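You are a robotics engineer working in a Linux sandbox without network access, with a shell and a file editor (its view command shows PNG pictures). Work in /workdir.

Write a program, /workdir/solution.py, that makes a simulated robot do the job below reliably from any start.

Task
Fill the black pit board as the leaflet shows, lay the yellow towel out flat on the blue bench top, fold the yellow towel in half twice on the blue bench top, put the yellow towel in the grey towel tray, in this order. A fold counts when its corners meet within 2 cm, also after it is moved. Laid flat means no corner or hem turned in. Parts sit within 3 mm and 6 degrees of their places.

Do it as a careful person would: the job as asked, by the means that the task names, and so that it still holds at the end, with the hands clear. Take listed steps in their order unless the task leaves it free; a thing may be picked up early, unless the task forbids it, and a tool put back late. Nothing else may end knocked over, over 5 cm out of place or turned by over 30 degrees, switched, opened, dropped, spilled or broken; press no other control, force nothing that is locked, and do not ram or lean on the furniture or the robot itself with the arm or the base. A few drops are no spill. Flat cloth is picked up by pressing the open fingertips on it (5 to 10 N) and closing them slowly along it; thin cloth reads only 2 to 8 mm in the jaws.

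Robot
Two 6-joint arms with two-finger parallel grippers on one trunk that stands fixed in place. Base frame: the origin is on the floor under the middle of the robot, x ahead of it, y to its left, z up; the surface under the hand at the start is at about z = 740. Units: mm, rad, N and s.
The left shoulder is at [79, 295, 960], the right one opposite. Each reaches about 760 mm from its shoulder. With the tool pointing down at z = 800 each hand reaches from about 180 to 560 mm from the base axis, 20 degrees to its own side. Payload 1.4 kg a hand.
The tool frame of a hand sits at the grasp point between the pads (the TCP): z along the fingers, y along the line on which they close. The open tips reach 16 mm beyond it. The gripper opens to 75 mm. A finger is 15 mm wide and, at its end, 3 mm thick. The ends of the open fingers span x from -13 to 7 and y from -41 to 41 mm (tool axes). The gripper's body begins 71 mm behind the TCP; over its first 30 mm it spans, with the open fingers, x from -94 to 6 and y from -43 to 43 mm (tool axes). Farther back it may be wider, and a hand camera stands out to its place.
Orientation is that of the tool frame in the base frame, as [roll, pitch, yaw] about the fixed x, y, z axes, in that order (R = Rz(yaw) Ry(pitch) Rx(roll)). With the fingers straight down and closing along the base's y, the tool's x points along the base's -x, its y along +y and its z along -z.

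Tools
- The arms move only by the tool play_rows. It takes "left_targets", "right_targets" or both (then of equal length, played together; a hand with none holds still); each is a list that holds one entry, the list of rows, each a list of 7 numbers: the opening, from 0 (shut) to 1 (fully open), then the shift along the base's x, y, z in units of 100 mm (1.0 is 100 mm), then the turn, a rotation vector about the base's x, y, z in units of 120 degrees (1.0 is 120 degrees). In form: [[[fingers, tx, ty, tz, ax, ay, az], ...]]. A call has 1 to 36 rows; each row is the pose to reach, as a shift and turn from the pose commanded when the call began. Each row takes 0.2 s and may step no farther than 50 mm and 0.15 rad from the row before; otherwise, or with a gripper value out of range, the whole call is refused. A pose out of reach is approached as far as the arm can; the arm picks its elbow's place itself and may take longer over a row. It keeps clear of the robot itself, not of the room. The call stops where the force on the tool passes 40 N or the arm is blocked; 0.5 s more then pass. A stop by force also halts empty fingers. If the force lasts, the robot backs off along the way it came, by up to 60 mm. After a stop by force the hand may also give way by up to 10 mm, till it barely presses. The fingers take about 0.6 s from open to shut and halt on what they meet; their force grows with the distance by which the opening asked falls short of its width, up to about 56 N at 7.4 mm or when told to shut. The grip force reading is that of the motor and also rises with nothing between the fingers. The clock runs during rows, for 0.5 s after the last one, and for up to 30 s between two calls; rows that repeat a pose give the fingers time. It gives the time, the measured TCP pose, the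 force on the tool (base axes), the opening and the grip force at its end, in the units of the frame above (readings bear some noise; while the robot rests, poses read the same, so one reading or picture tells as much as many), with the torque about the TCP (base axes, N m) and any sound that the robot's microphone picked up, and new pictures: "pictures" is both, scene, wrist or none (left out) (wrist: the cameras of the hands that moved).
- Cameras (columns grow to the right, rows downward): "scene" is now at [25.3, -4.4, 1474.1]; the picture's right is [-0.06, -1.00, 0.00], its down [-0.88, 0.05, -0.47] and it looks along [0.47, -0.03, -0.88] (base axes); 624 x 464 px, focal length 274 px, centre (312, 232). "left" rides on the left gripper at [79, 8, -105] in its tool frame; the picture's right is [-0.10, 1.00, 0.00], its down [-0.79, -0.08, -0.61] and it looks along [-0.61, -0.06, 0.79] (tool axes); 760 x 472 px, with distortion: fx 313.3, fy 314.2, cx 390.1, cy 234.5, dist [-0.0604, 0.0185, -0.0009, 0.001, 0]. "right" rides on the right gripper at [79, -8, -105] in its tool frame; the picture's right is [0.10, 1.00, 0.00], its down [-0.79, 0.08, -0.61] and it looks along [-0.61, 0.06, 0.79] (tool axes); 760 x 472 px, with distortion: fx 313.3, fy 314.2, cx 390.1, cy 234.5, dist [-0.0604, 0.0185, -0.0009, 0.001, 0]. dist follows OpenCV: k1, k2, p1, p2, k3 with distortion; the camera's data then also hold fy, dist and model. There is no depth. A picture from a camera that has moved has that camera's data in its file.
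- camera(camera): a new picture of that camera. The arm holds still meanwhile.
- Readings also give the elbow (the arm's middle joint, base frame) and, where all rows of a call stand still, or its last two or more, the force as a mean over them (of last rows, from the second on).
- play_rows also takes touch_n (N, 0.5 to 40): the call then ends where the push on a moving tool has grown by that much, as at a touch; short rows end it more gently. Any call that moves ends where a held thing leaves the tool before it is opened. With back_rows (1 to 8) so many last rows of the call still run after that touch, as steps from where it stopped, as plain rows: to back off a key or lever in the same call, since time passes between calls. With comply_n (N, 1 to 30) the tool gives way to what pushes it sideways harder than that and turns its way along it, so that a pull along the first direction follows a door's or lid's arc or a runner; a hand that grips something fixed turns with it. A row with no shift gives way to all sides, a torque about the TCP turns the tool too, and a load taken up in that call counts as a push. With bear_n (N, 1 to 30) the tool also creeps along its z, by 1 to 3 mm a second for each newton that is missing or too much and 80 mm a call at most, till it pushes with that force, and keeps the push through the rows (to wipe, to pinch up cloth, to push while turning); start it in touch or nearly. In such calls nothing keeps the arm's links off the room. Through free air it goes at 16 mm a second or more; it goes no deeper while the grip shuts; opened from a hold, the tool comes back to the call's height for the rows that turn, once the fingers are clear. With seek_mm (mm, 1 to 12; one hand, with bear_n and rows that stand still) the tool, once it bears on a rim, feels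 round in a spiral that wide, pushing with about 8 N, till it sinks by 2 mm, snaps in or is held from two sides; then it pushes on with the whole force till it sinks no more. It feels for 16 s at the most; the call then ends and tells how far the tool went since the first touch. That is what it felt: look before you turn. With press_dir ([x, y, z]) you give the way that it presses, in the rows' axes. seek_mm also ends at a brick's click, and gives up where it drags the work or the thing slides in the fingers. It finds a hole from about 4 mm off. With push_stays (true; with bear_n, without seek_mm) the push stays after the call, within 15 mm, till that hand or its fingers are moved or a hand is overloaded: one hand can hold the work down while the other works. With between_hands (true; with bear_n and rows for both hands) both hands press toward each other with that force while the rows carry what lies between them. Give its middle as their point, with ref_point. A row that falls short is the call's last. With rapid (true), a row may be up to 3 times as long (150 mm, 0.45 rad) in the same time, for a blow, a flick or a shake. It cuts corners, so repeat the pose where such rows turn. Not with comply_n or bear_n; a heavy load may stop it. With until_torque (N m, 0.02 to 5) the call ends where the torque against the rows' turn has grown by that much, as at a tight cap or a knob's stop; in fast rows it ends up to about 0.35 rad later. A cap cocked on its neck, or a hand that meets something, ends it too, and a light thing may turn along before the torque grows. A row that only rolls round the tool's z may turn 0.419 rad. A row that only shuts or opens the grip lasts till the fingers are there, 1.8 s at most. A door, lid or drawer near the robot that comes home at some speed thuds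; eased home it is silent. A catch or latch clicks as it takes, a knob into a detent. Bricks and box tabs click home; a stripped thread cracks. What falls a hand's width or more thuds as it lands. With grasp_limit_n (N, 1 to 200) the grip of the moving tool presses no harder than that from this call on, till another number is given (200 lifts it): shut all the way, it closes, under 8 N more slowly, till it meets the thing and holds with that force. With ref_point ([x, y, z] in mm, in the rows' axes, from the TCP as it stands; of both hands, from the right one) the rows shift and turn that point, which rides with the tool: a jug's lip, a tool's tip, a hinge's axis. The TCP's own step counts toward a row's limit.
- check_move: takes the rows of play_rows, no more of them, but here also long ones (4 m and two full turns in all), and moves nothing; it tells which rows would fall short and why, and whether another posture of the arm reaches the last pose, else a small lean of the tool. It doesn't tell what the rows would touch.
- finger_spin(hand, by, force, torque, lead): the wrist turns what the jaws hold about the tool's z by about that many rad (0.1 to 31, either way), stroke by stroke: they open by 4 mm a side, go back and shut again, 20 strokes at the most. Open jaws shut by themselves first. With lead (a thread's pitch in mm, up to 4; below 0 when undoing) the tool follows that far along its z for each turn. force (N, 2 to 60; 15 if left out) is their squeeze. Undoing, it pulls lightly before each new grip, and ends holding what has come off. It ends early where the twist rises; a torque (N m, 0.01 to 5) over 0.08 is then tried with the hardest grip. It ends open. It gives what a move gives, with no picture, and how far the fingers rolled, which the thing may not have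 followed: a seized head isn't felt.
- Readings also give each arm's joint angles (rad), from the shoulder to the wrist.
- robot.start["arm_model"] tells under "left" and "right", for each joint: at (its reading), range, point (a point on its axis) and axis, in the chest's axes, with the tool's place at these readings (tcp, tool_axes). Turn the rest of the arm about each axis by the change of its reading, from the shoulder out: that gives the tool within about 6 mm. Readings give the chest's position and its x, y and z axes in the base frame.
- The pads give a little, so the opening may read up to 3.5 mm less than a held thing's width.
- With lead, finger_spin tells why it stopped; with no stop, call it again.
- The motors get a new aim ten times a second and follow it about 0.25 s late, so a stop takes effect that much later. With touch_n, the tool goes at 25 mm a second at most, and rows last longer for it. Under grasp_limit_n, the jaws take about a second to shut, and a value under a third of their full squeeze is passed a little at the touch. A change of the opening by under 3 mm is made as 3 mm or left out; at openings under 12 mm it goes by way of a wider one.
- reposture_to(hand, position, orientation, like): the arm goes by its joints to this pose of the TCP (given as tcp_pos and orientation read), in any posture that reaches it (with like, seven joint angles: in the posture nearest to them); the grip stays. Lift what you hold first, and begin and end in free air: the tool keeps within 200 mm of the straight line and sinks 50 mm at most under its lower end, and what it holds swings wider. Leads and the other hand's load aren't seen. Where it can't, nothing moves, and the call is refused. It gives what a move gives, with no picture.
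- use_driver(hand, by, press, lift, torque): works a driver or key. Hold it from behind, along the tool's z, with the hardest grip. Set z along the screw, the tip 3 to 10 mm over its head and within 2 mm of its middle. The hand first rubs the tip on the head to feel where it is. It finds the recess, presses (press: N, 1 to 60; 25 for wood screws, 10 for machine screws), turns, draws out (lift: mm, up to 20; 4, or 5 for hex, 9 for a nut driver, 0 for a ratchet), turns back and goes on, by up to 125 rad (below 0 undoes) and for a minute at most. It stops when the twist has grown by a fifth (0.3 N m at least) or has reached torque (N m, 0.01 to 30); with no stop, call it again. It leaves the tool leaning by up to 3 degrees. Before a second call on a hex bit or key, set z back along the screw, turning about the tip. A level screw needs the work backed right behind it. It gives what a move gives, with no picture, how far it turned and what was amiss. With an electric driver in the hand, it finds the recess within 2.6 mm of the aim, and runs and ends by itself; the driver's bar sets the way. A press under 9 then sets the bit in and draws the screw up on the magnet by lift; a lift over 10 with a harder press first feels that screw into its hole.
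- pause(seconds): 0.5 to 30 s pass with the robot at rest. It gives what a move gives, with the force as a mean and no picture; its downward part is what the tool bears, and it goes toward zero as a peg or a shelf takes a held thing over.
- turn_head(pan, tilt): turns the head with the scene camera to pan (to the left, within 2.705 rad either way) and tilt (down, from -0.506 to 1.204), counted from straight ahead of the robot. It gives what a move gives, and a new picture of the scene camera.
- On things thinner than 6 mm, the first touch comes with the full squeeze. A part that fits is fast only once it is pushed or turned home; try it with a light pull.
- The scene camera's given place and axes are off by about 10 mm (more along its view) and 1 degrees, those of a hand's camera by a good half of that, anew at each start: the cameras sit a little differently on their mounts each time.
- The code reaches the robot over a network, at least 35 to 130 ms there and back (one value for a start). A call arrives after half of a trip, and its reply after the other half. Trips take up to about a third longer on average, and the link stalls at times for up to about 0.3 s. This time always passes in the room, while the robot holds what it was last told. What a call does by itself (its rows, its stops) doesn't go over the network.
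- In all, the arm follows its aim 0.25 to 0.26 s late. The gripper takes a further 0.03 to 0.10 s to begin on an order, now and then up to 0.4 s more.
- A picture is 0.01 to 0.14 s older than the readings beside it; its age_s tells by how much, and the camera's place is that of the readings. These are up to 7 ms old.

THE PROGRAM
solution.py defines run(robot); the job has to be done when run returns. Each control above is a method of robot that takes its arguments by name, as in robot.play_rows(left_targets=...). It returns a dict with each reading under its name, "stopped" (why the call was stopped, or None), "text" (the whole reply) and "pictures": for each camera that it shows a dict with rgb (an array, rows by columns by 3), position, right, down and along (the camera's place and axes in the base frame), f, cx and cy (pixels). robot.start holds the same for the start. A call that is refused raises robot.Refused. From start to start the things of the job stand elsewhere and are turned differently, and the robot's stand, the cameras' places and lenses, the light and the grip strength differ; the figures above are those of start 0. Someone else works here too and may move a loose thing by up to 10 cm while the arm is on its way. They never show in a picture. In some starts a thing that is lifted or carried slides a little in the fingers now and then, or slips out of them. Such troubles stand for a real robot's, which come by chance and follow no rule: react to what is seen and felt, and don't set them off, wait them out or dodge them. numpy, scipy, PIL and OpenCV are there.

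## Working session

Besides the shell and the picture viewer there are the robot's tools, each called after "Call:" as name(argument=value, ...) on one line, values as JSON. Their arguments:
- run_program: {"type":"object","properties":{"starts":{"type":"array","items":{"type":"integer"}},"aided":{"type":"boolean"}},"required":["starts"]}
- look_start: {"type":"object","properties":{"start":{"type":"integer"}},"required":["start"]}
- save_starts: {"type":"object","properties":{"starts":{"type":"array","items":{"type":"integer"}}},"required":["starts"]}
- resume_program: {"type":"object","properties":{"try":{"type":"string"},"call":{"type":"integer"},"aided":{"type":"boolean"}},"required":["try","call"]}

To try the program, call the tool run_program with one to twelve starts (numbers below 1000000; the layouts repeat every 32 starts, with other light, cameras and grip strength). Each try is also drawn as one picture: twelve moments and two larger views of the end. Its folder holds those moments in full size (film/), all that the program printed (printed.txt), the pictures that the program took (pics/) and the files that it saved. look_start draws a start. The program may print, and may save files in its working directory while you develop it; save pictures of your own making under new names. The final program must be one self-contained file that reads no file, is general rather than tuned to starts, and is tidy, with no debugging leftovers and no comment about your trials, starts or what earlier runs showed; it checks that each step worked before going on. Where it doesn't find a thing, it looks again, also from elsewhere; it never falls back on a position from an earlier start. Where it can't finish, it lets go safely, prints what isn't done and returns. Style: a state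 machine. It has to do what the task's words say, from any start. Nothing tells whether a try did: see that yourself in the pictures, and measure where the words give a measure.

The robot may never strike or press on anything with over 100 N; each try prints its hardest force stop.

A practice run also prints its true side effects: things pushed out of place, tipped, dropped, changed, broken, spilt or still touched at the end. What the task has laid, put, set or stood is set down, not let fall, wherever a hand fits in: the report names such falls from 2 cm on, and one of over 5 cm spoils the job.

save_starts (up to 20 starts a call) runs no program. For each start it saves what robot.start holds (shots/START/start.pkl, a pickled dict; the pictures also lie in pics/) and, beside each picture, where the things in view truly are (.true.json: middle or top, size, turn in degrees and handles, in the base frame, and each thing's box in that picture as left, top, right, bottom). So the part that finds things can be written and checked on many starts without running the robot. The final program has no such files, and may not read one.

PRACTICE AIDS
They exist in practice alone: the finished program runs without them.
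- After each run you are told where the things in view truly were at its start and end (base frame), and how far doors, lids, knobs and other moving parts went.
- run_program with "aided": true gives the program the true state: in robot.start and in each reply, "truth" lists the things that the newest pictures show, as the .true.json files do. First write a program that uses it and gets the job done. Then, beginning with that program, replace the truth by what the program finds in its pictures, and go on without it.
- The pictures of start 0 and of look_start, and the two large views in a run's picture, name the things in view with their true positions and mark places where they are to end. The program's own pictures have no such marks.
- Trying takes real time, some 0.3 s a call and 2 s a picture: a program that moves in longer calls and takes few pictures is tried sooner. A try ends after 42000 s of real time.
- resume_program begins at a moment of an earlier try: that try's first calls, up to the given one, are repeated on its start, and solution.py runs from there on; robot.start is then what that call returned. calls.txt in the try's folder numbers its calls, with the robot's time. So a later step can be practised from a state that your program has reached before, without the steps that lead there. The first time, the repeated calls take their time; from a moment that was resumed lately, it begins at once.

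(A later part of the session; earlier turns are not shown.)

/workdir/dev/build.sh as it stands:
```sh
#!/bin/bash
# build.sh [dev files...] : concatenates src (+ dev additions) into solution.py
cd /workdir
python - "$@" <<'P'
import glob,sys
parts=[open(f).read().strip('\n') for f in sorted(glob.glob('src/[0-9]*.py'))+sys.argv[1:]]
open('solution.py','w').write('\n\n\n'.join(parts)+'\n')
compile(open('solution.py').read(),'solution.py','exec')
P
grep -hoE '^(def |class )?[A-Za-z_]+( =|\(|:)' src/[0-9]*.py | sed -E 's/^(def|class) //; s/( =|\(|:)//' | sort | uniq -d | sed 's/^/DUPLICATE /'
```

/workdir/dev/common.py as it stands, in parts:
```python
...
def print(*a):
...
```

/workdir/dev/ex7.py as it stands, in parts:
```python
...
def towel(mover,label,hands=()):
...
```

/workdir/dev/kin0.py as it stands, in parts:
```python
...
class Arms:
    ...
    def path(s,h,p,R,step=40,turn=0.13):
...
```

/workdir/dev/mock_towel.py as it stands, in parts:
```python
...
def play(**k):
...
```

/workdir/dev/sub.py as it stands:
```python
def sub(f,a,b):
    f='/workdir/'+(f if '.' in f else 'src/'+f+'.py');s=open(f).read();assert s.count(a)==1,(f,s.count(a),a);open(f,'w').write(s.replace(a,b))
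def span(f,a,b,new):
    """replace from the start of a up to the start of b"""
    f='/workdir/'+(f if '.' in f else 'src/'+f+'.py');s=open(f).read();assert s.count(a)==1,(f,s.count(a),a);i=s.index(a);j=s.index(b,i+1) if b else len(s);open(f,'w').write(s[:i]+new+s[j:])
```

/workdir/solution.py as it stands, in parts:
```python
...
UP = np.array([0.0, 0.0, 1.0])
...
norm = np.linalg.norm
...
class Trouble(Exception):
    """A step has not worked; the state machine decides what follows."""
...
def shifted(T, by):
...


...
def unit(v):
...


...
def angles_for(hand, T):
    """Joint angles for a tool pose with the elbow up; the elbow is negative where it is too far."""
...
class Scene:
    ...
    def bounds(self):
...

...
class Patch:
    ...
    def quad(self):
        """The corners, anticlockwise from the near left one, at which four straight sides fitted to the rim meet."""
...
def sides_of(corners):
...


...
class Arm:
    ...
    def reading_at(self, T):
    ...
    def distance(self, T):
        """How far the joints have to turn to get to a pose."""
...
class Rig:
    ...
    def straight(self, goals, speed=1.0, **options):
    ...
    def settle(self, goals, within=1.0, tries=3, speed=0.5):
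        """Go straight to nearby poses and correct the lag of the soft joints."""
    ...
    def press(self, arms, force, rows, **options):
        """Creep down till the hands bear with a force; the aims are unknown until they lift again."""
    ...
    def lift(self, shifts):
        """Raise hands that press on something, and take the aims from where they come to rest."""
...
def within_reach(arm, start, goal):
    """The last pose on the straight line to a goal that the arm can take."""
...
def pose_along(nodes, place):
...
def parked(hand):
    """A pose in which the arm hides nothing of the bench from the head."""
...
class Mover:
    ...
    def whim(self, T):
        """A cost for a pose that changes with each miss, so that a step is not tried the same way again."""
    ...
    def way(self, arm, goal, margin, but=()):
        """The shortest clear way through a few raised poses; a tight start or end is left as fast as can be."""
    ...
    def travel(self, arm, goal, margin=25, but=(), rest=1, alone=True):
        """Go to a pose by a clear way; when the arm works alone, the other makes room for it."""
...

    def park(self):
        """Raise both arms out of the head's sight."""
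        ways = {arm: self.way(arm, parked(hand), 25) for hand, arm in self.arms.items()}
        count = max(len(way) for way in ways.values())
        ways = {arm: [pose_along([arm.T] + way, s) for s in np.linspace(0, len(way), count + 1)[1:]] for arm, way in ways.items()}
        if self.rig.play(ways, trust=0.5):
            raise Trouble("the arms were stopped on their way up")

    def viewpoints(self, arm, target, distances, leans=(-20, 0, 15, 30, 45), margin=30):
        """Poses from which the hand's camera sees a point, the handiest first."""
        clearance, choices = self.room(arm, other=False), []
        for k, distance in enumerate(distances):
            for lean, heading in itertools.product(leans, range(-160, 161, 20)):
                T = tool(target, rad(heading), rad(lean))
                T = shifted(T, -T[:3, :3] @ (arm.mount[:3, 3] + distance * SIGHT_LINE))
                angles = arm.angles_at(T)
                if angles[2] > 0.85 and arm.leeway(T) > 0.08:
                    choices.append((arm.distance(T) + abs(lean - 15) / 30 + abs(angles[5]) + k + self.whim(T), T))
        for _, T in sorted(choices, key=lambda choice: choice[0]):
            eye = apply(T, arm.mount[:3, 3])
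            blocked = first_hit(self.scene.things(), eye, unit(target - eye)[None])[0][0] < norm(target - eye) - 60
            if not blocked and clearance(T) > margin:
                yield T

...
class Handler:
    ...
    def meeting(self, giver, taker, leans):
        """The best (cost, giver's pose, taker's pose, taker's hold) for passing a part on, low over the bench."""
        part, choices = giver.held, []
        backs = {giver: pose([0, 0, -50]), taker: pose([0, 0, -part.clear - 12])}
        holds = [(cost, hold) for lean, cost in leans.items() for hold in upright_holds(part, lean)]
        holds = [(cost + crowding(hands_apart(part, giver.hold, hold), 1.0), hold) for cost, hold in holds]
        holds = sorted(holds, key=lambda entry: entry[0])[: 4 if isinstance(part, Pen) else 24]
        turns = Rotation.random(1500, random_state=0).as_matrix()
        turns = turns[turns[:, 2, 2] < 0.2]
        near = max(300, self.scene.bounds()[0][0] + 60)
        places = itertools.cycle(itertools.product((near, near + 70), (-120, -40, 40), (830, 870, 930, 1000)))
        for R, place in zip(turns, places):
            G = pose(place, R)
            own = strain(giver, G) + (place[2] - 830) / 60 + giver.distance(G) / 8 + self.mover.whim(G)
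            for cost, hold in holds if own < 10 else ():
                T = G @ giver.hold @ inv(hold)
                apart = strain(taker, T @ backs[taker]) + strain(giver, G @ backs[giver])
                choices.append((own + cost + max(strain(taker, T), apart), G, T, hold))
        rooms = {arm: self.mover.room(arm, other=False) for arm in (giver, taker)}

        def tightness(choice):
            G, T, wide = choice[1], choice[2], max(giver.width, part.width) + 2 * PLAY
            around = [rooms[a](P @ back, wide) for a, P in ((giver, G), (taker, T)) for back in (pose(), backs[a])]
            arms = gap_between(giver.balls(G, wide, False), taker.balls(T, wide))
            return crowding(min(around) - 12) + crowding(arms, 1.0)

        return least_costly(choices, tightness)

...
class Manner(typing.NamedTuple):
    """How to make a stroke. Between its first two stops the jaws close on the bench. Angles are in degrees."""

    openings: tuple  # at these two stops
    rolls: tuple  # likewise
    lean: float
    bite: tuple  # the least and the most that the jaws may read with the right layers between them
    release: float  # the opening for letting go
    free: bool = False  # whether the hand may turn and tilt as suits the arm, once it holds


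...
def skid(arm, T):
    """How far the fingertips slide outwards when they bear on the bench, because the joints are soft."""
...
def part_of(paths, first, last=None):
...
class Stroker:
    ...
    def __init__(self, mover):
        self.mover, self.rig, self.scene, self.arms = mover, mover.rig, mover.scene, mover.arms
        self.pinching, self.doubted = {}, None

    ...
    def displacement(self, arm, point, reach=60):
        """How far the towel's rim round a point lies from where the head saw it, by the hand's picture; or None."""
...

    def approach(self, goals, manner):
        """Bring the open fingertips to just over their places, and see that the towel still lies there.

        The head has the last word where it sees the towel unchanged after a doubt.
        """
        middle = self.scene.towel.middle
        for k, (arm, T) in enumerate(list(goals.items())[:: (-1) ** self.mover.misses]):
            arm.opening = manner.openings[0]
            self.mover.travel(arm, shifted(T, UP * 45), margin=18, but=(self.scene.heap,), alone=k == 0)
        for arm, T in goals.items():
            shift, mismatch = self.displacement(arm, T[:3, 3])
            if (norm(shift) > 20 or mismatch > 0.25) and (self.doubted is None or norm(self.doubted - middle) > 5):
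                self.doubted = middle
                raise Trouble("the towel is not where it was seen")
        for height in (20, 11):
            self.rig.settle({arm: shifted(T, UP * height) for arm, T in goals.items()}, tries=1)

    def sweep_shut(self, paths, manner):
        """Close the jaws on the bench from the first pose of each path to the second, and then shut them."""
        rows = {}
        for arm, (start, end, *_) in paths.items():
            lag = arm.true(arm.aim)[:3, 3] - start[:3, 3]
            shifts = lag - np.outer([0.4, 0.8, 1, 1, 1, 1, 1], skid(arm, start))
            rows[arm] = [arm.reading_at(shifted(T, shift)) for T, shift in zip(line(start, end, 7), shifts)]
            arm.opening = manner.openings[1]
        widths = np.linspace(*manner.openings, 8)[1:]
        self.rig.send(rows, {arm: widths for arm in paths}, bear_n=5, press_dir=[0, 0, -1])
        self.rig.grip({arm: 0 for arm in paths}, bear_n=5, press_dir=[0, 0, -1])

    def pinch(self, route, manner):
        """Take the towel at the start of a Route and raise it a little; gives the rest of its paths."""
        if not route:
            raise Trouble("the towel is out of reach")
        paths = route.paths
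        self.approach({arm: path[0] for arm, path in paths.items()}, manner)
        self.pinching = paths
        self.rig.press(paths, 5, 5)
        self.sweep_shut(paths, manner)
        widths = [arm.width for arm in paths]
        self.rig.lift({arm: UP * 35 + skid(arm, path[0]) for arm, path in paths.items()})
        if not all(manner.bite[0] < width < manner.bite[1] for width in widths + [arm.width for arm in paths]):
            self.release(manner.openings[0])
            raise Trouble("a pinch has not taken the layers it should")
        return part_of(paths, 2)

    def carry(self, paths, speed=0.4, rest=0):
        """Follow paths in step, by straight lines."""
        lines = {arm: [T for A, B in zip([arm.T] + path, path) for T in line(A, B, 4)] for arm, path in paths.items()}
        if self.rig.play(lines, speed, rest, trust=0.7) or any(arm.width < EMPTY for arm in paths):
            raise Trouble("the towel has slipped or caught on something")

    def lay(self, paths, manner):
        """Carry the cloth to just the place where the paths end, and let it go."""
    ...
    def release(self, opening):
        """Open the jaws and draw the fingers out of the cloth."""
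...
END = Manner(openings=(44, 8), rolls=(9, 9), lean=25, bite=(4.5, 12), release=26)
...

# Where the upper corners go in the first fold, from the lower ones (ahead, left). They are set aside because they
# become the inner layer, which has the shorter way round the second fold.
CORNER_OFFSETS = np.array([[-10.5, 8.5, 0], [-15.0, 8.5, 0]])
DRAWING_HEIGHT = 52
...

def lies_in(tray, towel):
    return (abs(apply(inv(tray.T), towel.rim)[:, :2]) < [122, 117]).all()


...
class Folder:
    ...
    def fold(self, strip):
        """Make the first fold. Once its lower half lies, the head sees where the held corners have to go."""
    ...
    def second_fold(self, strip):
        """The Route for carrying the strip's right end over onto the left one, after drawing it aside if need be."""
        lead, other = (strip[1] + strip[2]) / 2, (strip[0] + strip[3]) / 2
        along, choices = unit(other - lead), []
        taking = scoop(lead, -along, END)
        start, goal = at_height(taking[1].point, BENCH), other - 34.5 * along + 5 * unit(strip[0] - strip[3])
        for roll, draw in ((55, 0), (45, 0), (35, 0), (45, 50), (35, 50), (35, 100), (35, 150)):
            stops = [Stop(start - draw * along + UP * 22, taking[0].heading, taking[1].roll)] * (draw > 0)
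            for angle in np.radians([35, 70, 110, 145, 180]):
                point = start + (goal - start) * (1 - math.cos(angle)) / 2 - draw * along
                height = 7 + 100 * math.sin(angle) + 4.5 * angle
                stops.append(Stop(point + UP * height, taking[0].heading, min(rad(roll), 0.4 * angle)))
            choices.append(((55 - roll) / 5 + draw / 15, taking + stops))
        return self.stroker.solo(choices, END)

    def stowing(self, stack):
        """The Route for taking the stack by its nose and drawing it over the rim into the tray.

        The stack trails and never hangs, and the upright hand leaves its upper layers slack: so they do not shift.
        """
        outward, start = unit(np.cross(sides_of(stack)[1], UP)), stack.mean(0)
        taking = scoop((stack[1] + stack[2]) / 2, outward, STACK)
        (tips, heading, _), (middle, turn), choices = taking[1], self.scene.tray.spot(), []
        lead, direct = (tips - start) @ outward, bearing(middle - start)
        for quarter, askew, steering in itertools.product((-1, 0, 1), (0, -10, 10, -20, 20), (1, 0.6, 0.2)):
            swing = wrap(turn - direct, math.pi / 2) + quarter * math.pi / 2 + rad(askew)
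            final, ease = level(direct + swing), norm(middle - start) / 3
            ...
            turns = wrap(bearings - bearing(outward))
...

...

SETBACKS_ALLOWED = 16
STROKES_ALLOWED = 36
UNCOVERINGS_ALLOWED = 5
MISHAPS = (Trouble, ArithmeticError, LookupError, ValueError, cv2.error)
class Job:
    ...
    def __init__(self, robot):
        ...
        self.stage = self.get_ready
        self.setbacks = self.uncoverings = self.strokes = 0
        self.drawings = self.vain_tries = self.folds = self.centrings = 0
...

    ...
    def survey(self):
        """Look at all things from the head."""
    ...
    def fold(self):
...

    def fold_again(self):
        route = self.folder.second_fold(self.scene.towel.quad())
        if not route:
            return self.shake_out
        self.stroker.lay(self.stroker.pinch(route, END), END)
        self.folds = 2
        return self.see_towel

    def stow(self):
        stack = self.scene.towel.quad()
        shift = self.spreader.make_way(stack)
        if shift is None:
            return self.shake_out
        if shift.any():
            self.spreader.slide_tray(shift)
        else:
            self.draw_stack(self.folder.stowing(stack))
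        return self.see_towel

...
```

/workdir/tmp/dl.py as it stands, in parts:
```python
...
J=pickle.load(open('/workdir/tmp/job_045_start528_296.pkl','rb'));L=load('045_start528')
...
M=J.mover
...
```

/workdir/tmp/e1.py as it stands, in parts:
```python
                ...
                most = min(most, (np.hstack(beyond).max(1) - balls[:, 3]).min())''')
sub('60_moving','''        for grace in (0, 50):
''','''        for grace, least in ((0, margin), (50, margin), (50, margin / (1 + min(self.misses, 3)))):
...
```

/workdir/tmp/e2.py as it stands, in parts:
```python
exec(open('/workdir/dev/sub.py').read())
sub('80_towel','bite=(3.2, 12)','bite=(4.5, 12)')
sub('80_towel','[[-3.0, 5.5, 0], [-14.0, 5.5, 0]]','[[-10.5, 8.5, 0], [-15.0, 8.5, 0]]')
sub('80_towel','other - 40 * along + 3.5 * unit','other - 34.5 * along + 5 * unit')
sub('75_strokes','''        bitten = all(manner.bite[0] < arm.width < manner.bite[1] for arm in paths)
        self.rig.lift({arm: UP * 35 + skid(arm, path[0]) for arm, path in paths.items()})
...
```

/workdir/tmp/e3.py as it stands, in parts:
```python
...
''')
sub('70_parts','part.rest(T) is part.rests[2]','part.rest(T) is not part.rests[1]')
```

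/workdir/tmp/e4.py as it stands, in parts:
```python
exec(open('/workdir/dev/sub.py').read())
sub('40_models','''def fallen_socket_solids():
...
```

```bash
cd /workdir; python - <<'E'
exec(open('/workdir/dev/sub.py').read())
# parking
span('60_moving','    def park(self):','    def viewpoints','''    def park(self):
        """Raise both arms out of the head's sight. One that is hemmed in waits; if both are, they rise straight."""
        waiting = list(self.arms.values())
        for _ in range(4):
            ways = {}
            for arm in waiting:
                with contextlib.suppress(Trouble):
                    ways[arm] = self.way(arm, parked(arm.hand), 25)
            waiting = [arm for arm in waiting if arm not in ways]
            ways = ways or {arm: [within_reach(arm, arm.T, shifted(arm.T, UP * 50))] for arm in waiting}
            shares = np.linspace(0, 1, max(map(len, ways.values())) + 1)[1:]
            ways = {arm: [pose_along([arm.T] + way, s * len(way)) for s in shares] for arm, way in ways.items()}
            if self.rig.play(ways, trust=0.5):
                raise Trouble("the arms were stopped on their way up")
            if not waiting:
                return
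        raise Trouble("there is no clear way up for the arms")

''')
# corner pinches go by the hand's picture
span('75_strokes','    def approach(self, goals, manner):','    def sweep_shut','''    def approach(self, goals, manner):
        """Bring the open fingertips over their places; gives how far the towel's rim clearly lies aside from each.

        The head has the last word where it sees the towel unchanged after a doubt.
        """
        middle, shifts = self.scene.towel.middle, {}
        for k, (arm, T) in enumerate(list(goals.items())[:: (-1) ** self.mover.misses]):
            arm.opening = manner.openings[0]
            self.mover.travel(arm, shifted(T, UP * 45), margin=18, but=(self.scene.heap,), alone=k == 0)
        for arm, T in goals.items():
            shift, mismatch = self.displacement(arm, T[:3, 3])
            if (norm(shift) > 20 or mismatch > 0.25) and (self.doubted is None or norm(self.doubted - middle) > 5):
                self.doubted = middle
                raise Trouble("the towel is not where it was seen")
            shifts[arm] = shift / max(1, norm(shift) / 8) * (mismatch < 0.06)
        return shifts

''')
span('75_strokes','        paths = route.paths\n        self.approach(','    def carry(self','''        paths = dict(route.paths)
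        shifts = self.approach({arm: path[0] for arm, path in paths.items()}, manner)
        for arm in paths if manner.free else ():
            paths[arm] = [shifted(T, shifts[arm] * (k < 2)) for k, T in enumerate(paths[arm])]
        for height in (20, 11):
            self.rig.settle({arm: shifted(path[0], UP * height) for arm, path in paths.items()}, tries=1)
        self.pinching = paths
        self.rig.press(paths, 5, 5)
        self.sweep_shut(paths, manner)
        self.bites = [arm.width for arm in paths]
        self.rig.lift({arm: UP * 35 + skid(arm, path[0]) for arm, path in paths.items()})
        if not all(manner.bite[0] < width < manner.bite[1] for width in self.bites + [arm.width for arm in paths]):
            self.release(manner.openings[0])
            raise Trouble("a pinch has not taken the layers it should")
        return part_of(paths, 2)

''')
sub('75_strokes','self.pinching, self.doubted = {}, None','self.pinching, self.bites, self.doubted = {}, [], None')
sub('75_strokes','# whether the hand may turn and tilt as suits the arm, once it holds','# whether the hand may take its place by its own picture, and turn as suits the arm once it holds')
# folds
sub('80_towel','''# Where the upper corners go in the first fold, from the lower ones (ahead, left). They are set aside because they
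# become the inner layer, which has the shorter way round the second fold.
CORNER_OFFSETS = np.array([[-10.5, 8.5, 0], [-15.0, 8.5, 0]])''','''# Where the upper corners go in the first fold, from the lower ones (ahead, left). The upper hem is laid slack because
# it becomes the inner layer, which has the shorter way round the second fold.
CORNER_OFFSETS = np.array([[-10.5, 1.5, 0], [-13.5, 7.5, 0]])
OVERREACH = {"left": 0.0, "right": 3.5}  # how much farther ahead a hand leaves the end that it folds over''')
sub('80_towel','other - 34.5 * along + 5 *','other - 37.5 * along + 5 *')
sub('80_towel','    def stowing(self, stack):','''    def fold_over(self, route, strip):
        """Make the second fold. A thick bite has gathered more cloth, so the hand has to go farther with it."""
        ((arm, path),) = self.stroker.pinch(route, END).items()
        left, ahead = unit(strip[0] - strip[1]), unit(strip[3] - strip[0])
        trim = 1.5 * np.clip(self.stroker.bites[0] - 7.2, -2, 2) * left - OVERREACH[arm.hand] * ahead
        shares = np.linspace(0, 1, len(path))
        self.stroker.lay({arm: [shifted(T, share * trim) for T, share in zip(path, shares)]}, END)

    def stowing(self, stack):''')
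sub('80_towel','def lies_in(tray, towel):','''def is_askew(stack):
    """Whether a stack's nose and its open end differ in width, as they do when its layers have shifted."""
    sides = norm(sides_of(stack), axis=1)
    return abs(sides[1] - sides[3]) > 13


def lies_in(tray, towel):''')
span('90_job','    def fold_again(self):','    def stow(self):','''    def fold_again(self):
        strip = self.scene.towel.quad()
        route = self.folder.second_fold(strip)
        if not route:
            return self.shake_out
        self.folder.fold_over(route, strip)
        return self.check_stack

    def check_stack(self):
        """Count the second fold, unless its layers lie askew."""
        self.survey()
        if self.scene.towel and is_askew(self.scene.towel.quad()) and self.refolds < REFOLDS_ALLOWED:
            self.refolds += 1
            return self.shake_out
        self.folds = 2
        return self.see_towel

''')
sub('90_job','SETBACKS_ALLOWED = 16\nSTROKES_ALLOWED = 36\n','SETBACKS_ALLOWED = 30\nSTROKES_ALLOWED = 32\nREFOLDS_ALLOWED = 2\n')
sub('90_job','self.setbacks = self.uncoverings = self.strokes = 0','self.setbacks = self.uncoverings = self.strokes = self.refolds = 0')
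sub('70_parts','''        near = max(300, self.scene.bounds()[0][0] + 60)
''','''        edge = self.scene.bounds()[0][0]
        near = max(300, edge + 60)
''')
sub('70_parts','''giver.distance(G) / 8 + self.mover.whim(G)
            for cost, hold in holds if''','''giver.distance(G) / 8 + self.mover.whim(G)
            own += max(0, edge + 110 - place[0]) / 40
            for cost, hold in holds if''')
E
dev/build.sh; python tmp/dl.py; cat dev/mock_towel.py | head -60; awk 'length>120' solution.py | wc -l
```

```text
left [360.05 -72.04 866.03] [-0.95  0.83  1.11  0.96 -0.18  0.01] 0.5717829179117259 21.12484942739266 47.625936888376486 68.40152934213947
56
56
right [ 522.98 -232.49  846.81] [0.23 0.49 1.81 0.28 0.41 0.92] 1.1279842038689776 21.12484942739266 27.941326501571552 60.35137614344387
there is no clear way for the arm
there is no clear way for the arm
"""mock_towel.py START: smoke test of the towel states with a scripted towel (needs the logged build)"""
import sys
src=open('/workdir/dev/mock.py').read().split("runpy.run_path")[0];exec(src)
exec(open('/workdir/tmp/plan.py').read().split("if __name__")[0].split('\n',1)[1])
G={};exec(compile(open('/workdir/solution.py').read(),'solution.py','exec'),G)
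J=G['Job'](m);S=J.scene;W=full(START_%32).scene
for n in('bench','board','tray','leaflet'): getattr(S,n).T=getattr(W,n).T
for p,q in zip(S.parts,W.parts): p.seat=q.seat
def flat(q): return G['Patch'](np.vstack([q[k]+np.outer(np.linspace(0,1,150,endpoint=False),q[(k+1)%4]-q[k]) for k in range(4)]))
p,t,pk,T=max([h for k,h in H.items() if k%32==START_%32],key=lambda h:h[2]);cur=[G['Patch'].seen(G['View'](p,T),*S.bounds())];wid=[4]
G['Patch'].seen=staticmethod(lambda *a,**k:cur[0])
J.survey=lambda:(J.mover.park(),S.find_towel(None),S.note_tray(S.tray.T));S.note_tray(S.tray.T)
pr=m.play_rows
def play(**k):
    r=pr(**k)
    for h,a in m.arms.items(): a.width=max(a.width,wid[0]);r[h+'_gripper_width']=a.width
    return r
m.play_rows=play
d0=G['Stroker'].displacement;G['Stroker'].displacement=lambda s,a,p:(d0(s,a,p)[0]*0,0)
def after(o,n,f,pre=None):
    g=getattr(o,n)
    def h(*a,**k):
        if pre: pre(*a)
        r=g(*a,**k);f(r,*a);return r
    setattr(o,n,h)
def setq(q): cur[0]=flat(q)
after(J.spreader,'slide_tray',lambda r,s:setattr(S.tray,'T',shifted(S.tray.T,s)))
after(J.spreader,'spread',lambda r,f,pl:r and setq(square(*pl[1:])));after(J.spreader,'draw_near',lambda r,pl:setq(square(*pl[1:],280)))
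after(J.folder,'fold',lambda *a:wid.__setitem__(0,7),lambda st:setq(st))
after(J.spreader,'shake_out',lambda r,pl:(wid.__setitem__(0,4),setq(square(*pl[1:],270))))
def half(r,paths,m):
    s=cur[0].quad()
    if m is G['END']: wid[0]=10;setq(np.where(np.array([1,0,0,1])[:,None]>0,s,(s+s[[1,0,3,2]])/2))
    if m is G['STACK']: setq(square(*S.tray.spot(),150))
after(J.stroker,'lay',half)
J.check_board=lambda:J.finish;J.stage=J.see_towel;J.run()
10
```

```bash
cd /workdir; dev/build.sh dev/hook.py dev/common.py dev/towel_log.py; cp solution.py tmp/logged.py; (timeout 500 python dev/mock.py 16 > tmp/mock16.txt 2>&1 &) ; timeout 300 python dev/mock_towel.py 3 2>&1 | tail -12 | cut -c1-200; grep -n "chdir\|mkdir" dev/mock.py; cat >> tmp/dl.py <<'E'
class Rb:
    class Refused(Exception): pass
def play(paths,*a,**k):
    print('play',[(x.hand,len(p),p[-1][:3,3].round()) for x,p in paths.items()])
    for x,p in paths.items(): x.read=x.aim=x.reading_at(p[-1]);x.angles=angles_for(x.hand,x.read)
J.rig.play=play;M.misses=0;M.park()
E
python tmp/dl.py | tail -3
```

```text
The board is filled, and the folded towel lies in the tray.
57:d=f'/workdir/tmp/mock_start{START_}';os.system(f'rm -rf {d};mkdir -p {d}');m=Mock(START_);os.chdir(d)
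there is no clear way for the arm
play [('left', 56, array([ 280.,  300., 1300.]))]
play [('right', 36, array([ 280., -300., 1300.]))]
```

```bash
cd /workdir; sed -n 1,335p src/70_parts.py
```

```text
# ---------------------------------------------------------------- handling the parts

PAD = np.array([-1.5, 0.0, 9.5])
PLAY = 12.0
SQUEEZE = 45
LEANS = range(-20, 41, 10)


Style = collections.namedtuple("Style", "lean skew roll grip", defaults=(0, 0, 0))
Style.__doc__ = "How to take a part: the hand's lean, turn off the part's axis and roll about it; which grip of a pen."


def holding(point, heading, lean, floor=-math.inf, roll=0.0, width=0.0):
    """The tool pose with the pads at a point, or as near over it as the fingertips stay above a floor."""
    T = pose(point, rz(heading) @ rx(roll) @ ry(math.pi - lean)) @ pose(-PAD)
    lowest = apply(T, [[x, y * width / 2, 16.2] for x in (-5.5, 6.5) for y in (-1, 1)])[:, 2].min()
    return shifted(T, UP * max(0.0, floor - lowest))


def grasps(part, T, style):
    """Tool poses for taking a part that rests at T. A ring that has fallen over is taken by its flange."""
    turn, lean = part.spot(T)[1] + rad(style.skew), rad(style.lean)
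    if isinstance(part, Pen):
        point = apply(T, [0, 0, part.grips[style.grip]])
        return [holding(point, turn, lean, point[2] - part.width / 2 + 1.5, rad(style.roll), part.width)]
    headings = turn + np.radians(np.arange(90, 450, 60 if part.period < rad(90) else 20))
    if part.rest(T) is part.rests[0]:
        return [holding(T[:3, 3], heading, lean, max(T[2, 3], BENCH - 1) + part.flange + 2) for heading in headings]
    on_side, point = part.rest(T) is not part.rests[1], apply(T, [0, 0, part.flange / 2])
    return [holding(point, heading, lean) for heading in ([turn, turn + math.pi] if on_side else headings)]


def makeshift_styles(part):
    """All ways to take a part just to move it, and what each costs."""
    if isinstance(part, Pen):
        styles = itertools.product((-15, 0, 15, 30), (0, 180), (0, -12, 12, -22, 22, -32, 32), (0, 1))
    else:
        styles = itertools.product(range(-45, 46, 5), (0,) if part.has_fallen() else (0, -15, 15, 30))
    styles = [Style(*style) for style in styles]
    return {s: abs(s.lean - 15) / 30 + abs(wrap(s.skew, 180)) / 15 + abs(s.roll) / 10 for s in styles}


def resting_holds(part, style):
    """A part's poses in a hand that has taken it off the bench."""
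    T = part.at([0, 0], 0)
    return [inv(grasp) @ T for grasp in grasps(part, T, style)]


def upright_holds(part, lean):
    """A part's poses in a hand that can seat it. A pen is gripped across its clip's direction."""
    if isinstance(part, Pen):
        return [inv(holding([0, 0, part.grips[1]], rad(heading), rad(lean))) for heading in (90, -90)]
    return resting_holds(part, Style(lean))


def hands_apart(part, giving, taking):
    """The gap between two hands that hold one part so."""
    return gap_between(*(placed(inv(hold), hand_balls(part.width + 2 * PLAY)) for hold in (giving, taking)))


def fitting_styles(part, leans):
    """The ways to take a part after which it can be seated with one of these leans, and what each costs."""
    if isinstance(part, Ring):
        return {Style(lean): cost for lean, cost in leans.items()}
    styles = {}
    for style in [Style(lean, skew) for lean in LEANS for skew in (0, 180)]:
        gaps = {lean: hands_apart(part, resting_holds(part, style)[0], upright_holds(part, lean)[0]) for lean in leans}
        styles[style] = abs(style.lean - 15) / 20 + min(leans[lean] + crowding(gaps[lean]) for lean in leans)
    return styles


def held_fit(view, solids, pad):
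    """Fit a part, given in the pads' axes, that may have slid between them; or pivoted, where that is clearly so."""
    ray = unit(apply(inv(pad), view.eye) * [1, 0, 1])
    slid = slide(view, solids, [pad @ pose(ray * d) for d in (0, -7, 7)], 44, BENCH_BLUE)[:1]
    starts = [pad] + [pose(T[:3, 3], pad[:3, :3]) for _, T in slid]
    fits = [Fit([view], solids, T, [4, 0.5, 4, 0.1, 0.1, 2], pad, (6, 4, 3, 2, 2), BENCH_BLUE) for T in starts]
    best = max(fits, key=lambda fit: fit.count)
    if best.share > 0.66:
        return best
    starts = [pad @ pose(R=ry(rad(tip))) for tip in (0, -8, 8)]
    fits = [Fit([view], solids, T, [3, 0.5, 3, 1, 5, 1], pad, (14, 8, 5, 3, 2), BENCH_BLUE) for T in starts]
    pivoted = max(fits, key=lambda fit: fit.count)
    return pivoted if pivoted.count > 1.15 * best.count else best


def pen_aside(view, pen, T, across):
    """How far the lower end of a pen in the jaws lies to the side of where T has it, by its two flanks."""
    radius, spots = pen.marks[0][0], np.arange(-16, 16.1, 0.25)
    points = apply(T, np.arange(6, 24)[:, None] * UP)[:, None] + spots[:, None] * across
    slope = gaussian_filter1d(view.sample(view.tones, view.project(points)), 2, axis=1, order=1)
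    edges = np.tanh(30 * norm(slope, axis=2)).mean(0)
    flanks = np.interp(spots - radius, spots, edges, 0, 0) * np.interp(spots + radius, spots, edges, 0, 0)
    return spots[(flanks * np.exp(-0.5 * (spots / 7) ** 2)).argmax()]


def down_pen(view, image, T, mark, angles, reach):
    """Samples of an image and their slopes down some lines on a pen's near side, and the middle line's points."""
    front = bearing(apply(inv(T), view.eye))
    rim = np.array([level(front + rad(angle)) * mark[0] + UP * mark[1] for angle in angles])
    points = apply(T, rim[:, None] + np.arange(reach, -reach, -0.25)[:, None] * UP)
    samples = view.sample(image, view.project(points))
    return samples, 8 * gaussian_filter1d(samples, 3, axis=1, order=1), points[len(rim) // 2]


def first_peak(values, least):
    return next(iter(np.flatnonzero((values == maximum_filter1d(values, 9)) & (values > least))), None)


def pen_hold(view, pen, G, hold):
    """How an upright pen sits in a hand at G, by where its flanks and its two marks show; None if they are unclear."""
    swing = pen_aside(view, pen, G @ hold, G[:3, 1]) / (pen.grips[1] - 15)
    hold = pose(PAD, rotm(swing * np.cross([0, 1, 0], hold[:3, 2]))) @ pose(-PAD) @ hold
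    rgb, slope, lower = down_pen(view, view.rgb, G @ hold, pen.marks[0], range(-42, 43, 14), 28)
    end = first_peak(np.median(norm(slope, axis=2), axis=0) / (norm(np.median(rgb[:, :20], axis=(0, 1))) + 15), 0.11)
    _, slope, upper = down_pen(view, view.tones, G @ hold, pen.marks[1], (-12, 0, 12), 17)
    change = slope.mean(0) @ pen.contrast
    joint = first_peak(change, max(0.12, 0.6 * change.max()))
    if end is None or joint is None:
        return None
    seen, expected = np.array([lower[end], upper[joint]]), [lower[len(lower) // 2], upper[len(upper) // 2]]
    normals = unit(np.cross(seen - view.eye, G[:3, 1]))
    A, b = normals @ G[:3, :3], (normals * (seen - expected)).sum(1)
    shift = np.linalg.solve(A.T @ A + 0.005 * np.eye(3), A.T @ b)
    return shifted(hold, shift) if norm(shift) < 17 else None


class Handler:
    """Takes the parts off the bench and seats them on the board."""

    def __init__(self, mover):
        self.mover, self.rig, self.scene, self.arms = mover, mover.rig, mover.scene, mover.arms
        self.disparity = {arm: np.zeros(3) for arm in self.arms.values()}  # how far off the other hand sees its load

    def handiest(self, arm, choices, clearance, width, rise):
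        """The best of some (cost, tool pose, ...) choices that the arm can come down to from `rise` above."""

        def tightness(choice):
            return crowding(min(clearance(shifted(choice[1], UP * z), width, True, False) for z in (0, rise / 2, rise)))

        def effort(T):
            return max(strain(arm, T), strain(arm, shifted(T, UP * rise))) + self.mover.whim(T)

        return least_costly([(cost + effort(T), T, *more) for cost, T, *more in choices], tightness)

    def seating(self, arm, part, hold):
        """The best (cost, tool pose, the part's pose on the board) for a part that is held so, or None."""
        board, choices = self.scene.board, []
        for seat, turn in itertools.product(self.scene.free_seats(part), range(0, 360, 15)):
            place = pose(seat, rz(rad(turn)))
            unlike = isinstance(part, Ring) and abs(wrap(rad(turn), part.period)) > 0.01
            far_first = 8 - norm(apply(board.T, seat) - shoulder(arm.hand)) / 100
            choices.append((0.8 * unlike + far_first, board.T @ place @ inv(hold), place))
        return self.handiest(arm, choices, self.mover.room(arm, part, other=False), part.loose, part.depth + 22)

    def seating_leans(self, part):
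        """The arm that is to seat a part, and what each lean of its hand costs there."""
        for arm in self.by_nearness(self.scene.board.middle()):
            seatings = {lean: self.seating(arm, part, upright_holds(part, lean)[0]) for lean in LEANS}
            costs = {lean: best[0] + abs(lean - 15) / 20 for lean, best in seatings.items() if best}
            if costs:
                return arm, costs
        raise Trouble(f"the place of the {part.name} is out of reach")

    def by_nearness(self, point):
        return sorted(self.arms.values(), key=lambda arm: norm(point - shoulder(arm.hand)))

    def best_grasp(self, arm, part, styles, T=None, but=()):
        """The best (cost, tool pose, style) for taking a part, given what each style costs later, or None."""
        T, choices = part.T if T is None else T, []
        for style, cost in styles.items():
            for G in grasps(part, T, style):
                askance = 0 if part.rest(T) is part.rests[0] else 5 * (1 - G[:3, 2] @ T[:3, 2])
                choices.append((cost + askance + arm.distance(G) / 6, G, style))
        return self.handiest(arm, choices, self.mover.room(arm, part, *but, other=False), part.girth(T) + PLAY, 40)

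    def is_covered(self, part):
        """Whether the towel lies on a part, or so near it that the fingers would catch the cloth."""

        def can_take(*but):
            return any(self.best_grasp(arm, part, makeshift_styles(part), but=but) for arm in self.arms.values())

        return self.scene.covers(part) or not can_take() and can_take(self.scene.heap)

    def recognise(self, view, part, close=False):
        """Update a resting part's pose from a hand's picture; tells whether it was seen."""
        fit = resting_fit(view.among(self.scene.things(part)), part, part.T)
        if not close and (fit.share < 0.75 or fit.count < 30):
            other = self.scene.find(view, part, part.spot()[0], least=0.45)
            fit = other if other and other.share > fit.share else fit
        if fit.share < 0.4 or fit.count < 25:
            return False
        part.T = fit.T
        return True

    def confirm(self, part, first):
        """Get a close look at a resting part, with a certain arm if that can; tells whether it is there."""
        for arm, distances in ((first, (230, 280, 340)), (first, (400, 330, 460)), (self.mover.other(first), (300, 400))):
            view = self.mover.look_at(arm, part.middle(), distances)
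            if view and self.recognise(view, part):
                return True
        part.T = None
        return False

    def locate(self, part, first):
        """Tells whether a part rests where it was seen or, failing that, anywhere else on the bench."""
        if part.T is not None and self.confirm(part, first):
            return True
        part.floor, middle = BENCH, self.scene.bench.T[1, 3]
        spots = [np.array([x, middle + y, BENCH]) for x in (200, 520) for y in (420, 140, -140, -420)]
        for spot in sorted(spots, key=lambda spot: abs(spot[1] - first.T[1, 3]) + spot[0]):
            view = self.mover.look_at(self.by_nearness(spot)[0], spot, (380, 320, 460))
            fit = view and self.scene.find(view, part, least=0.45)
            if fit:
                part.T = fit.T
                if self.confirm(part, first):
                    return True
        return False

    def inspect(self, part, first):
        if not self.locate(part, first):
            raise Trouble(f"the {part.name} is nowhere to be seen")

    def picker(self, part):
        """The arm that is to take a part off the bench; a pen changes hands before it is seated."""
        seater = self.seating_leans(part)[0]
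        return self.mover.other(seater) if isinstance(part, Pen) else seater

    def fetch(self, part):
        """Get a part that has been located into the hand that is to seat it; gives that arm."""
        (seater, leans), picker = self.seating_leans(part), self.picker(part)
        styles = fitting_styles(part, leans)
        if not self.best_grasp(picker, part, styles):
            self.bring_nearer(part, picker, styles)
        self.pick(picker, part, styles)
        if picker.width > part.width + 1.5:
            raise Trouble(f"the {part.name} does not sit square in the jaws")
        if picker is not seater:
            self.hand_over(picker, seater, leans)
        return seater

    def set_upright(self, part):
        """Turn a ring that has fallen over, by passing it from hand to hand."""
        styles = makeshift_styles(part)
        for giver in self.by_nearness(part.middle()):
            if self.best_grasp(giver, part, styles):
                taker = self.mover.other(giver)
                self.pick(giver, part, styles)
                self.hand_over(giver, taker, {lean: abs(lean - 20) / 20 for lean in LEANS})
                return self.put_aside(taker)
        raise Trouble(f"the {part.name} cannot be taken where it has fallen")

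    def bring_nearer(self, part, picker, styles):
        """Move a part to where it can be taken in one of the styles."""
        anyhow = makeshift_styles(part)
        for arm in self.by_nearness(part.middle()):
            if self.best_grasp(arm, part, anyhow):
                self.pick(arm, part, anyhow)
                self.put_aside(arm, lambda T: self.best_grasp(picker, part, styles, T))
                return self.inspect(part, picker)
        raise Trouble(f"the {part.name} cannot be taken where it lies")

    def hover(self, arm, part, styles):
        """Get over a resting part and see that it is still there; gives the pose for taking it."""
        rest = part.rest(part.T)
        for _ in range(4):
            best = self.best_grasp(arm, part, styles)
            if not best:
                raise Trouble(f"the {part.name} cannot be taken where it lies")
            self.mover.travel(arm, shifted(best[1], UP * 40), margin=20)
            seen = self.recognise(self.rig.hand_view(arm), part, close=True)
            if not seen:
                self.inspect(part, arm)
            if part.rest(part.T) is not rest:
                raise Trouble(f"the {part.name} does not lie as it seemed to")
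            grasp = min(grasps(part, part.T, best[2]), key=lambda G: strides(G, best[1]))
            if seen and norm(grasp[:3, 3] - best[1][:3, 3]) < 16 and strides(grasp, best[1]) < 4.5:
                return grasp
        raise Trouble(f"the {part.name} does not keep still")

    def pick(self, arm, part, styles):
        """Take a part off the bench in one of the styles; higher up where the jaws meet its flange."""
        width = part.girth(part.T)
        arm.opening = width + PLAY + 8
        grasp = self.hover(arm, part, styles)
        arm.opening = width + PLAY
        for rise, speed in ((22, 0.5), (6, 0.3)):
            self.rig.settle({arm: shifted(grasp, UP * rise)}, tries=1, speed=speed)
            if arm.force[2] > 15:
                self.rig.lift({arm: UP * 40})
                raise Trouble(f"the fingers met something on their way down to the {part.name}")
        for rise in (0, 4, 8):
            self.rig.settle({arm: shifted(grasp, UP * rise)}, within=1.5, tries=2, speed=0.2)
            self.rig.grip({arm: 0}, grasp_limit_n=SQUEEZE)
            if arm.width < width + 6.5:
                break
            self.rig.grip({arm: width + PLAY + 4}, grasp_limit_n=200)
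        self.note_hold(arm, part)
        self.rig.lift({arm: UP * 25})
        self.check_hold(arm)

    def note_hold(self, arm, part):
        """Reckon with a part in the jaws, which have set it square between them."""
        hold = inv(arm.T) @ part.T
        axis = hold[:3, 2]
        hold = pose(hold[:3, 3], rotm(np.cross(axis, unit(axis * [1, 0, 1]))) @ hold[:3, :3])
        gripped = apply(hold, [0, 0, (PAD - hold[:3, 3]) @ hold[:3, 2]])
        arm.held, arm.hold, part.floor = part, shifted(hold, [0, -gripped[1], 0]), BENCH
        arm.measures = [arm.hold]
        self.check_hold(arm)

    def check_hold(self, arm):
        part = arm.held
        part.T = arm.T @ arm.hold
        if not part.width - 5 < arm.width < part.widest + 3:
            arm.held, part.T = None, part.at(*part.spot())
            raise Trouble(f"the {part.name} is not in the jaws")

    def refit_hold(self, arm, view):
        """Measure how the part sits in the jaws."""
        solids = [moved(solid, pose(-PAD) @ arm.hold) for solid in arm.held.held_solids]
        fit = held_fit(view.among(self.scene.things(arm.held)), solids, arm.T @ pose(PAD))
        if fit.share > 0.5 and fit.count > 25:
            arm.hold = inv(arm.T) @ fit.T @ pose(-PAD) @ arm.hold
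        self.check_hold(arm)

    def gauge_pen(self, arm, view):
        """Measure how an upright pen sits in the jaws; one stray measure is outvoted by the two before it."""
        first = arm.measures[0]
        hold = pen_hold(view, arm.held, arm.T, first)
        if hold is not None:
            arm.measures.append(hold)
            arm.hold = nudged(first, np.median([offset(first, H) for H in arm.measures[-3:]], axis=0))
        self.check_hold(arm)
```

```bash
cd /workdir; awk 'length>120{print FILENAME":"FNR": "$0}' src/*.py; dev/build.sh; python - <<'E'
import re,ast,collections
s=open('/workdir/solution.py').read();t=ast.parse(s)
names=set()
for n in ast.walk(t):
    if isinstance(n,(ast.FunctionDef,ast.ClassDef)): names.add(n.name)
for n in t.body:
    if isinstance(n,ast.Assign):
        for x in ast.walk(n.targets[0]):
            if isinstance(x,ast.Name): names.add(x.id)
    if isinstance(n,(ast.Import,ast.ImportFrom)): names|={a.asname or a.name for a in n.names}
c=collections.Counter(re.findall(r'\w+',s));print([n for n in names if c[n]<2])
st=collections.Counter(n.attr for n in ast.walk(t) if isinstance(n,ast.Attribute) and isinstance(n.ctx,ast.Store));ld={n.attr for n in ast.walk(t) if isinstance(n,ast.Attribute) and isinstance(n.ctx,ast.Load)}
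print([a for a in st if a not in ld])
E
python -m pyflakes solution.py 2>&1 | head; head -c 600 solution.py; cat tmp/mock16.txt | tail -5; tail -5 tmp/mock_start16/log.txt
```

```text
src/45_finding.py:53:     difference = np.nan_to_num(tones - tone(BLACK if thing.is_on_plate() else BENCH_BLUE)).astype(np.float32) * TONE_WEIGHTS
src/45_finding.py:80:             spots.append((best[row, column], thing.at(plan.point(row + half, column + half), turns[which[row, column]])))
src/60_moving.py:79:                 most = gap(arm.balls(read, width, False), [(PLATFORM, pose())], min(most, 4 * elbow_room(arm.hand, read)))
src/70_parts.py:198:         for arm, distances in ((first, (230, 280, 340)), (first, (400, 330, 460)), (self.mover.other(first), (300, 400))):
src/70_parts.py:443:             room = min(clearance(choice[1], arm.width + 10, True, False), gap(placed(choice[2], part.balls), things) - 25)
src/75_strokes.py:20:     free: bool = False  # whether the hand may take its place by its own picture, and turn as suits the arm once it holds
src/75_strokes.py:65:         self.map = self.CELL * (cv2.distanceTransform(free, cv2.DIST_L2, 5) - cv2.distanceTransform(1 - free, cv2.DIST_L2, 5))
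src/75_strokes.py:155:         wrong = cv2.matchTemplate(expected, valid * (1 - 2 * seen).astype(np.float32), cv2.TM_CCORR) + (valid * seen).sum()
src/80_towel.py:106:             strokes[self.arms[hand]] = [(0, stops + [Stop(point, stops[0].heading, rad(FOLD_ROLL)) for point in points])]
src/80_towel.py:244:             if len(rated) < 10 and all(cost < total for total, *_ in rated) and (not shift.any() or self.tray_slide(shift)):
['YELLOW']
['__doc__']
python3.13: No module named pyflakes
import collections
import contextlib
import copy
import itertools
import math
import typing

import cv2
import numpy as np
from scipy.ndimage import gaussian_filter1d, maximum_filter1d
from scipy.optimize import least_squares
from scipy.sparse.csgraph import shortest_path
from scipy.spatial import ConvexHull
from scipy.spatial.distance import cdist
from scipy.spatial.transform import Rotation

BENCH = 740.0
BENCH_HALF = np.array([350.0, 650.0])
SIDE = {"left": 1, "right": -1}
OTHER = {"left": "right", "right": "left"}
UP = np.array([0.0, 0.0, 1.0])
rad = math.radians
norm = np.linalg.norm
inv  100 233.6 #207 sight_seat (True, 'l w14.0 hold [34.6 -0.  71.4] tilt -30.0', array([-37.1,  41.5,  86.7]))
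 101 234.7 #209 sight_seat (True, 'l w14.0 hold [34.6 -0.  71.4] tilt -30.0', array([-38.7,  42. ,  59.6]))
 102 235.6 #211 sight_seat (True, 'l w14.0 hold [34.6 -0.  71.4] tilt -30.0', array([-38.,  42.,  55.]))
 102 238.9 #214 lower (np.float64(-1.1), array([0, 0, 0]))
 102 241.5 #217 seat ('paint marker', '')
```

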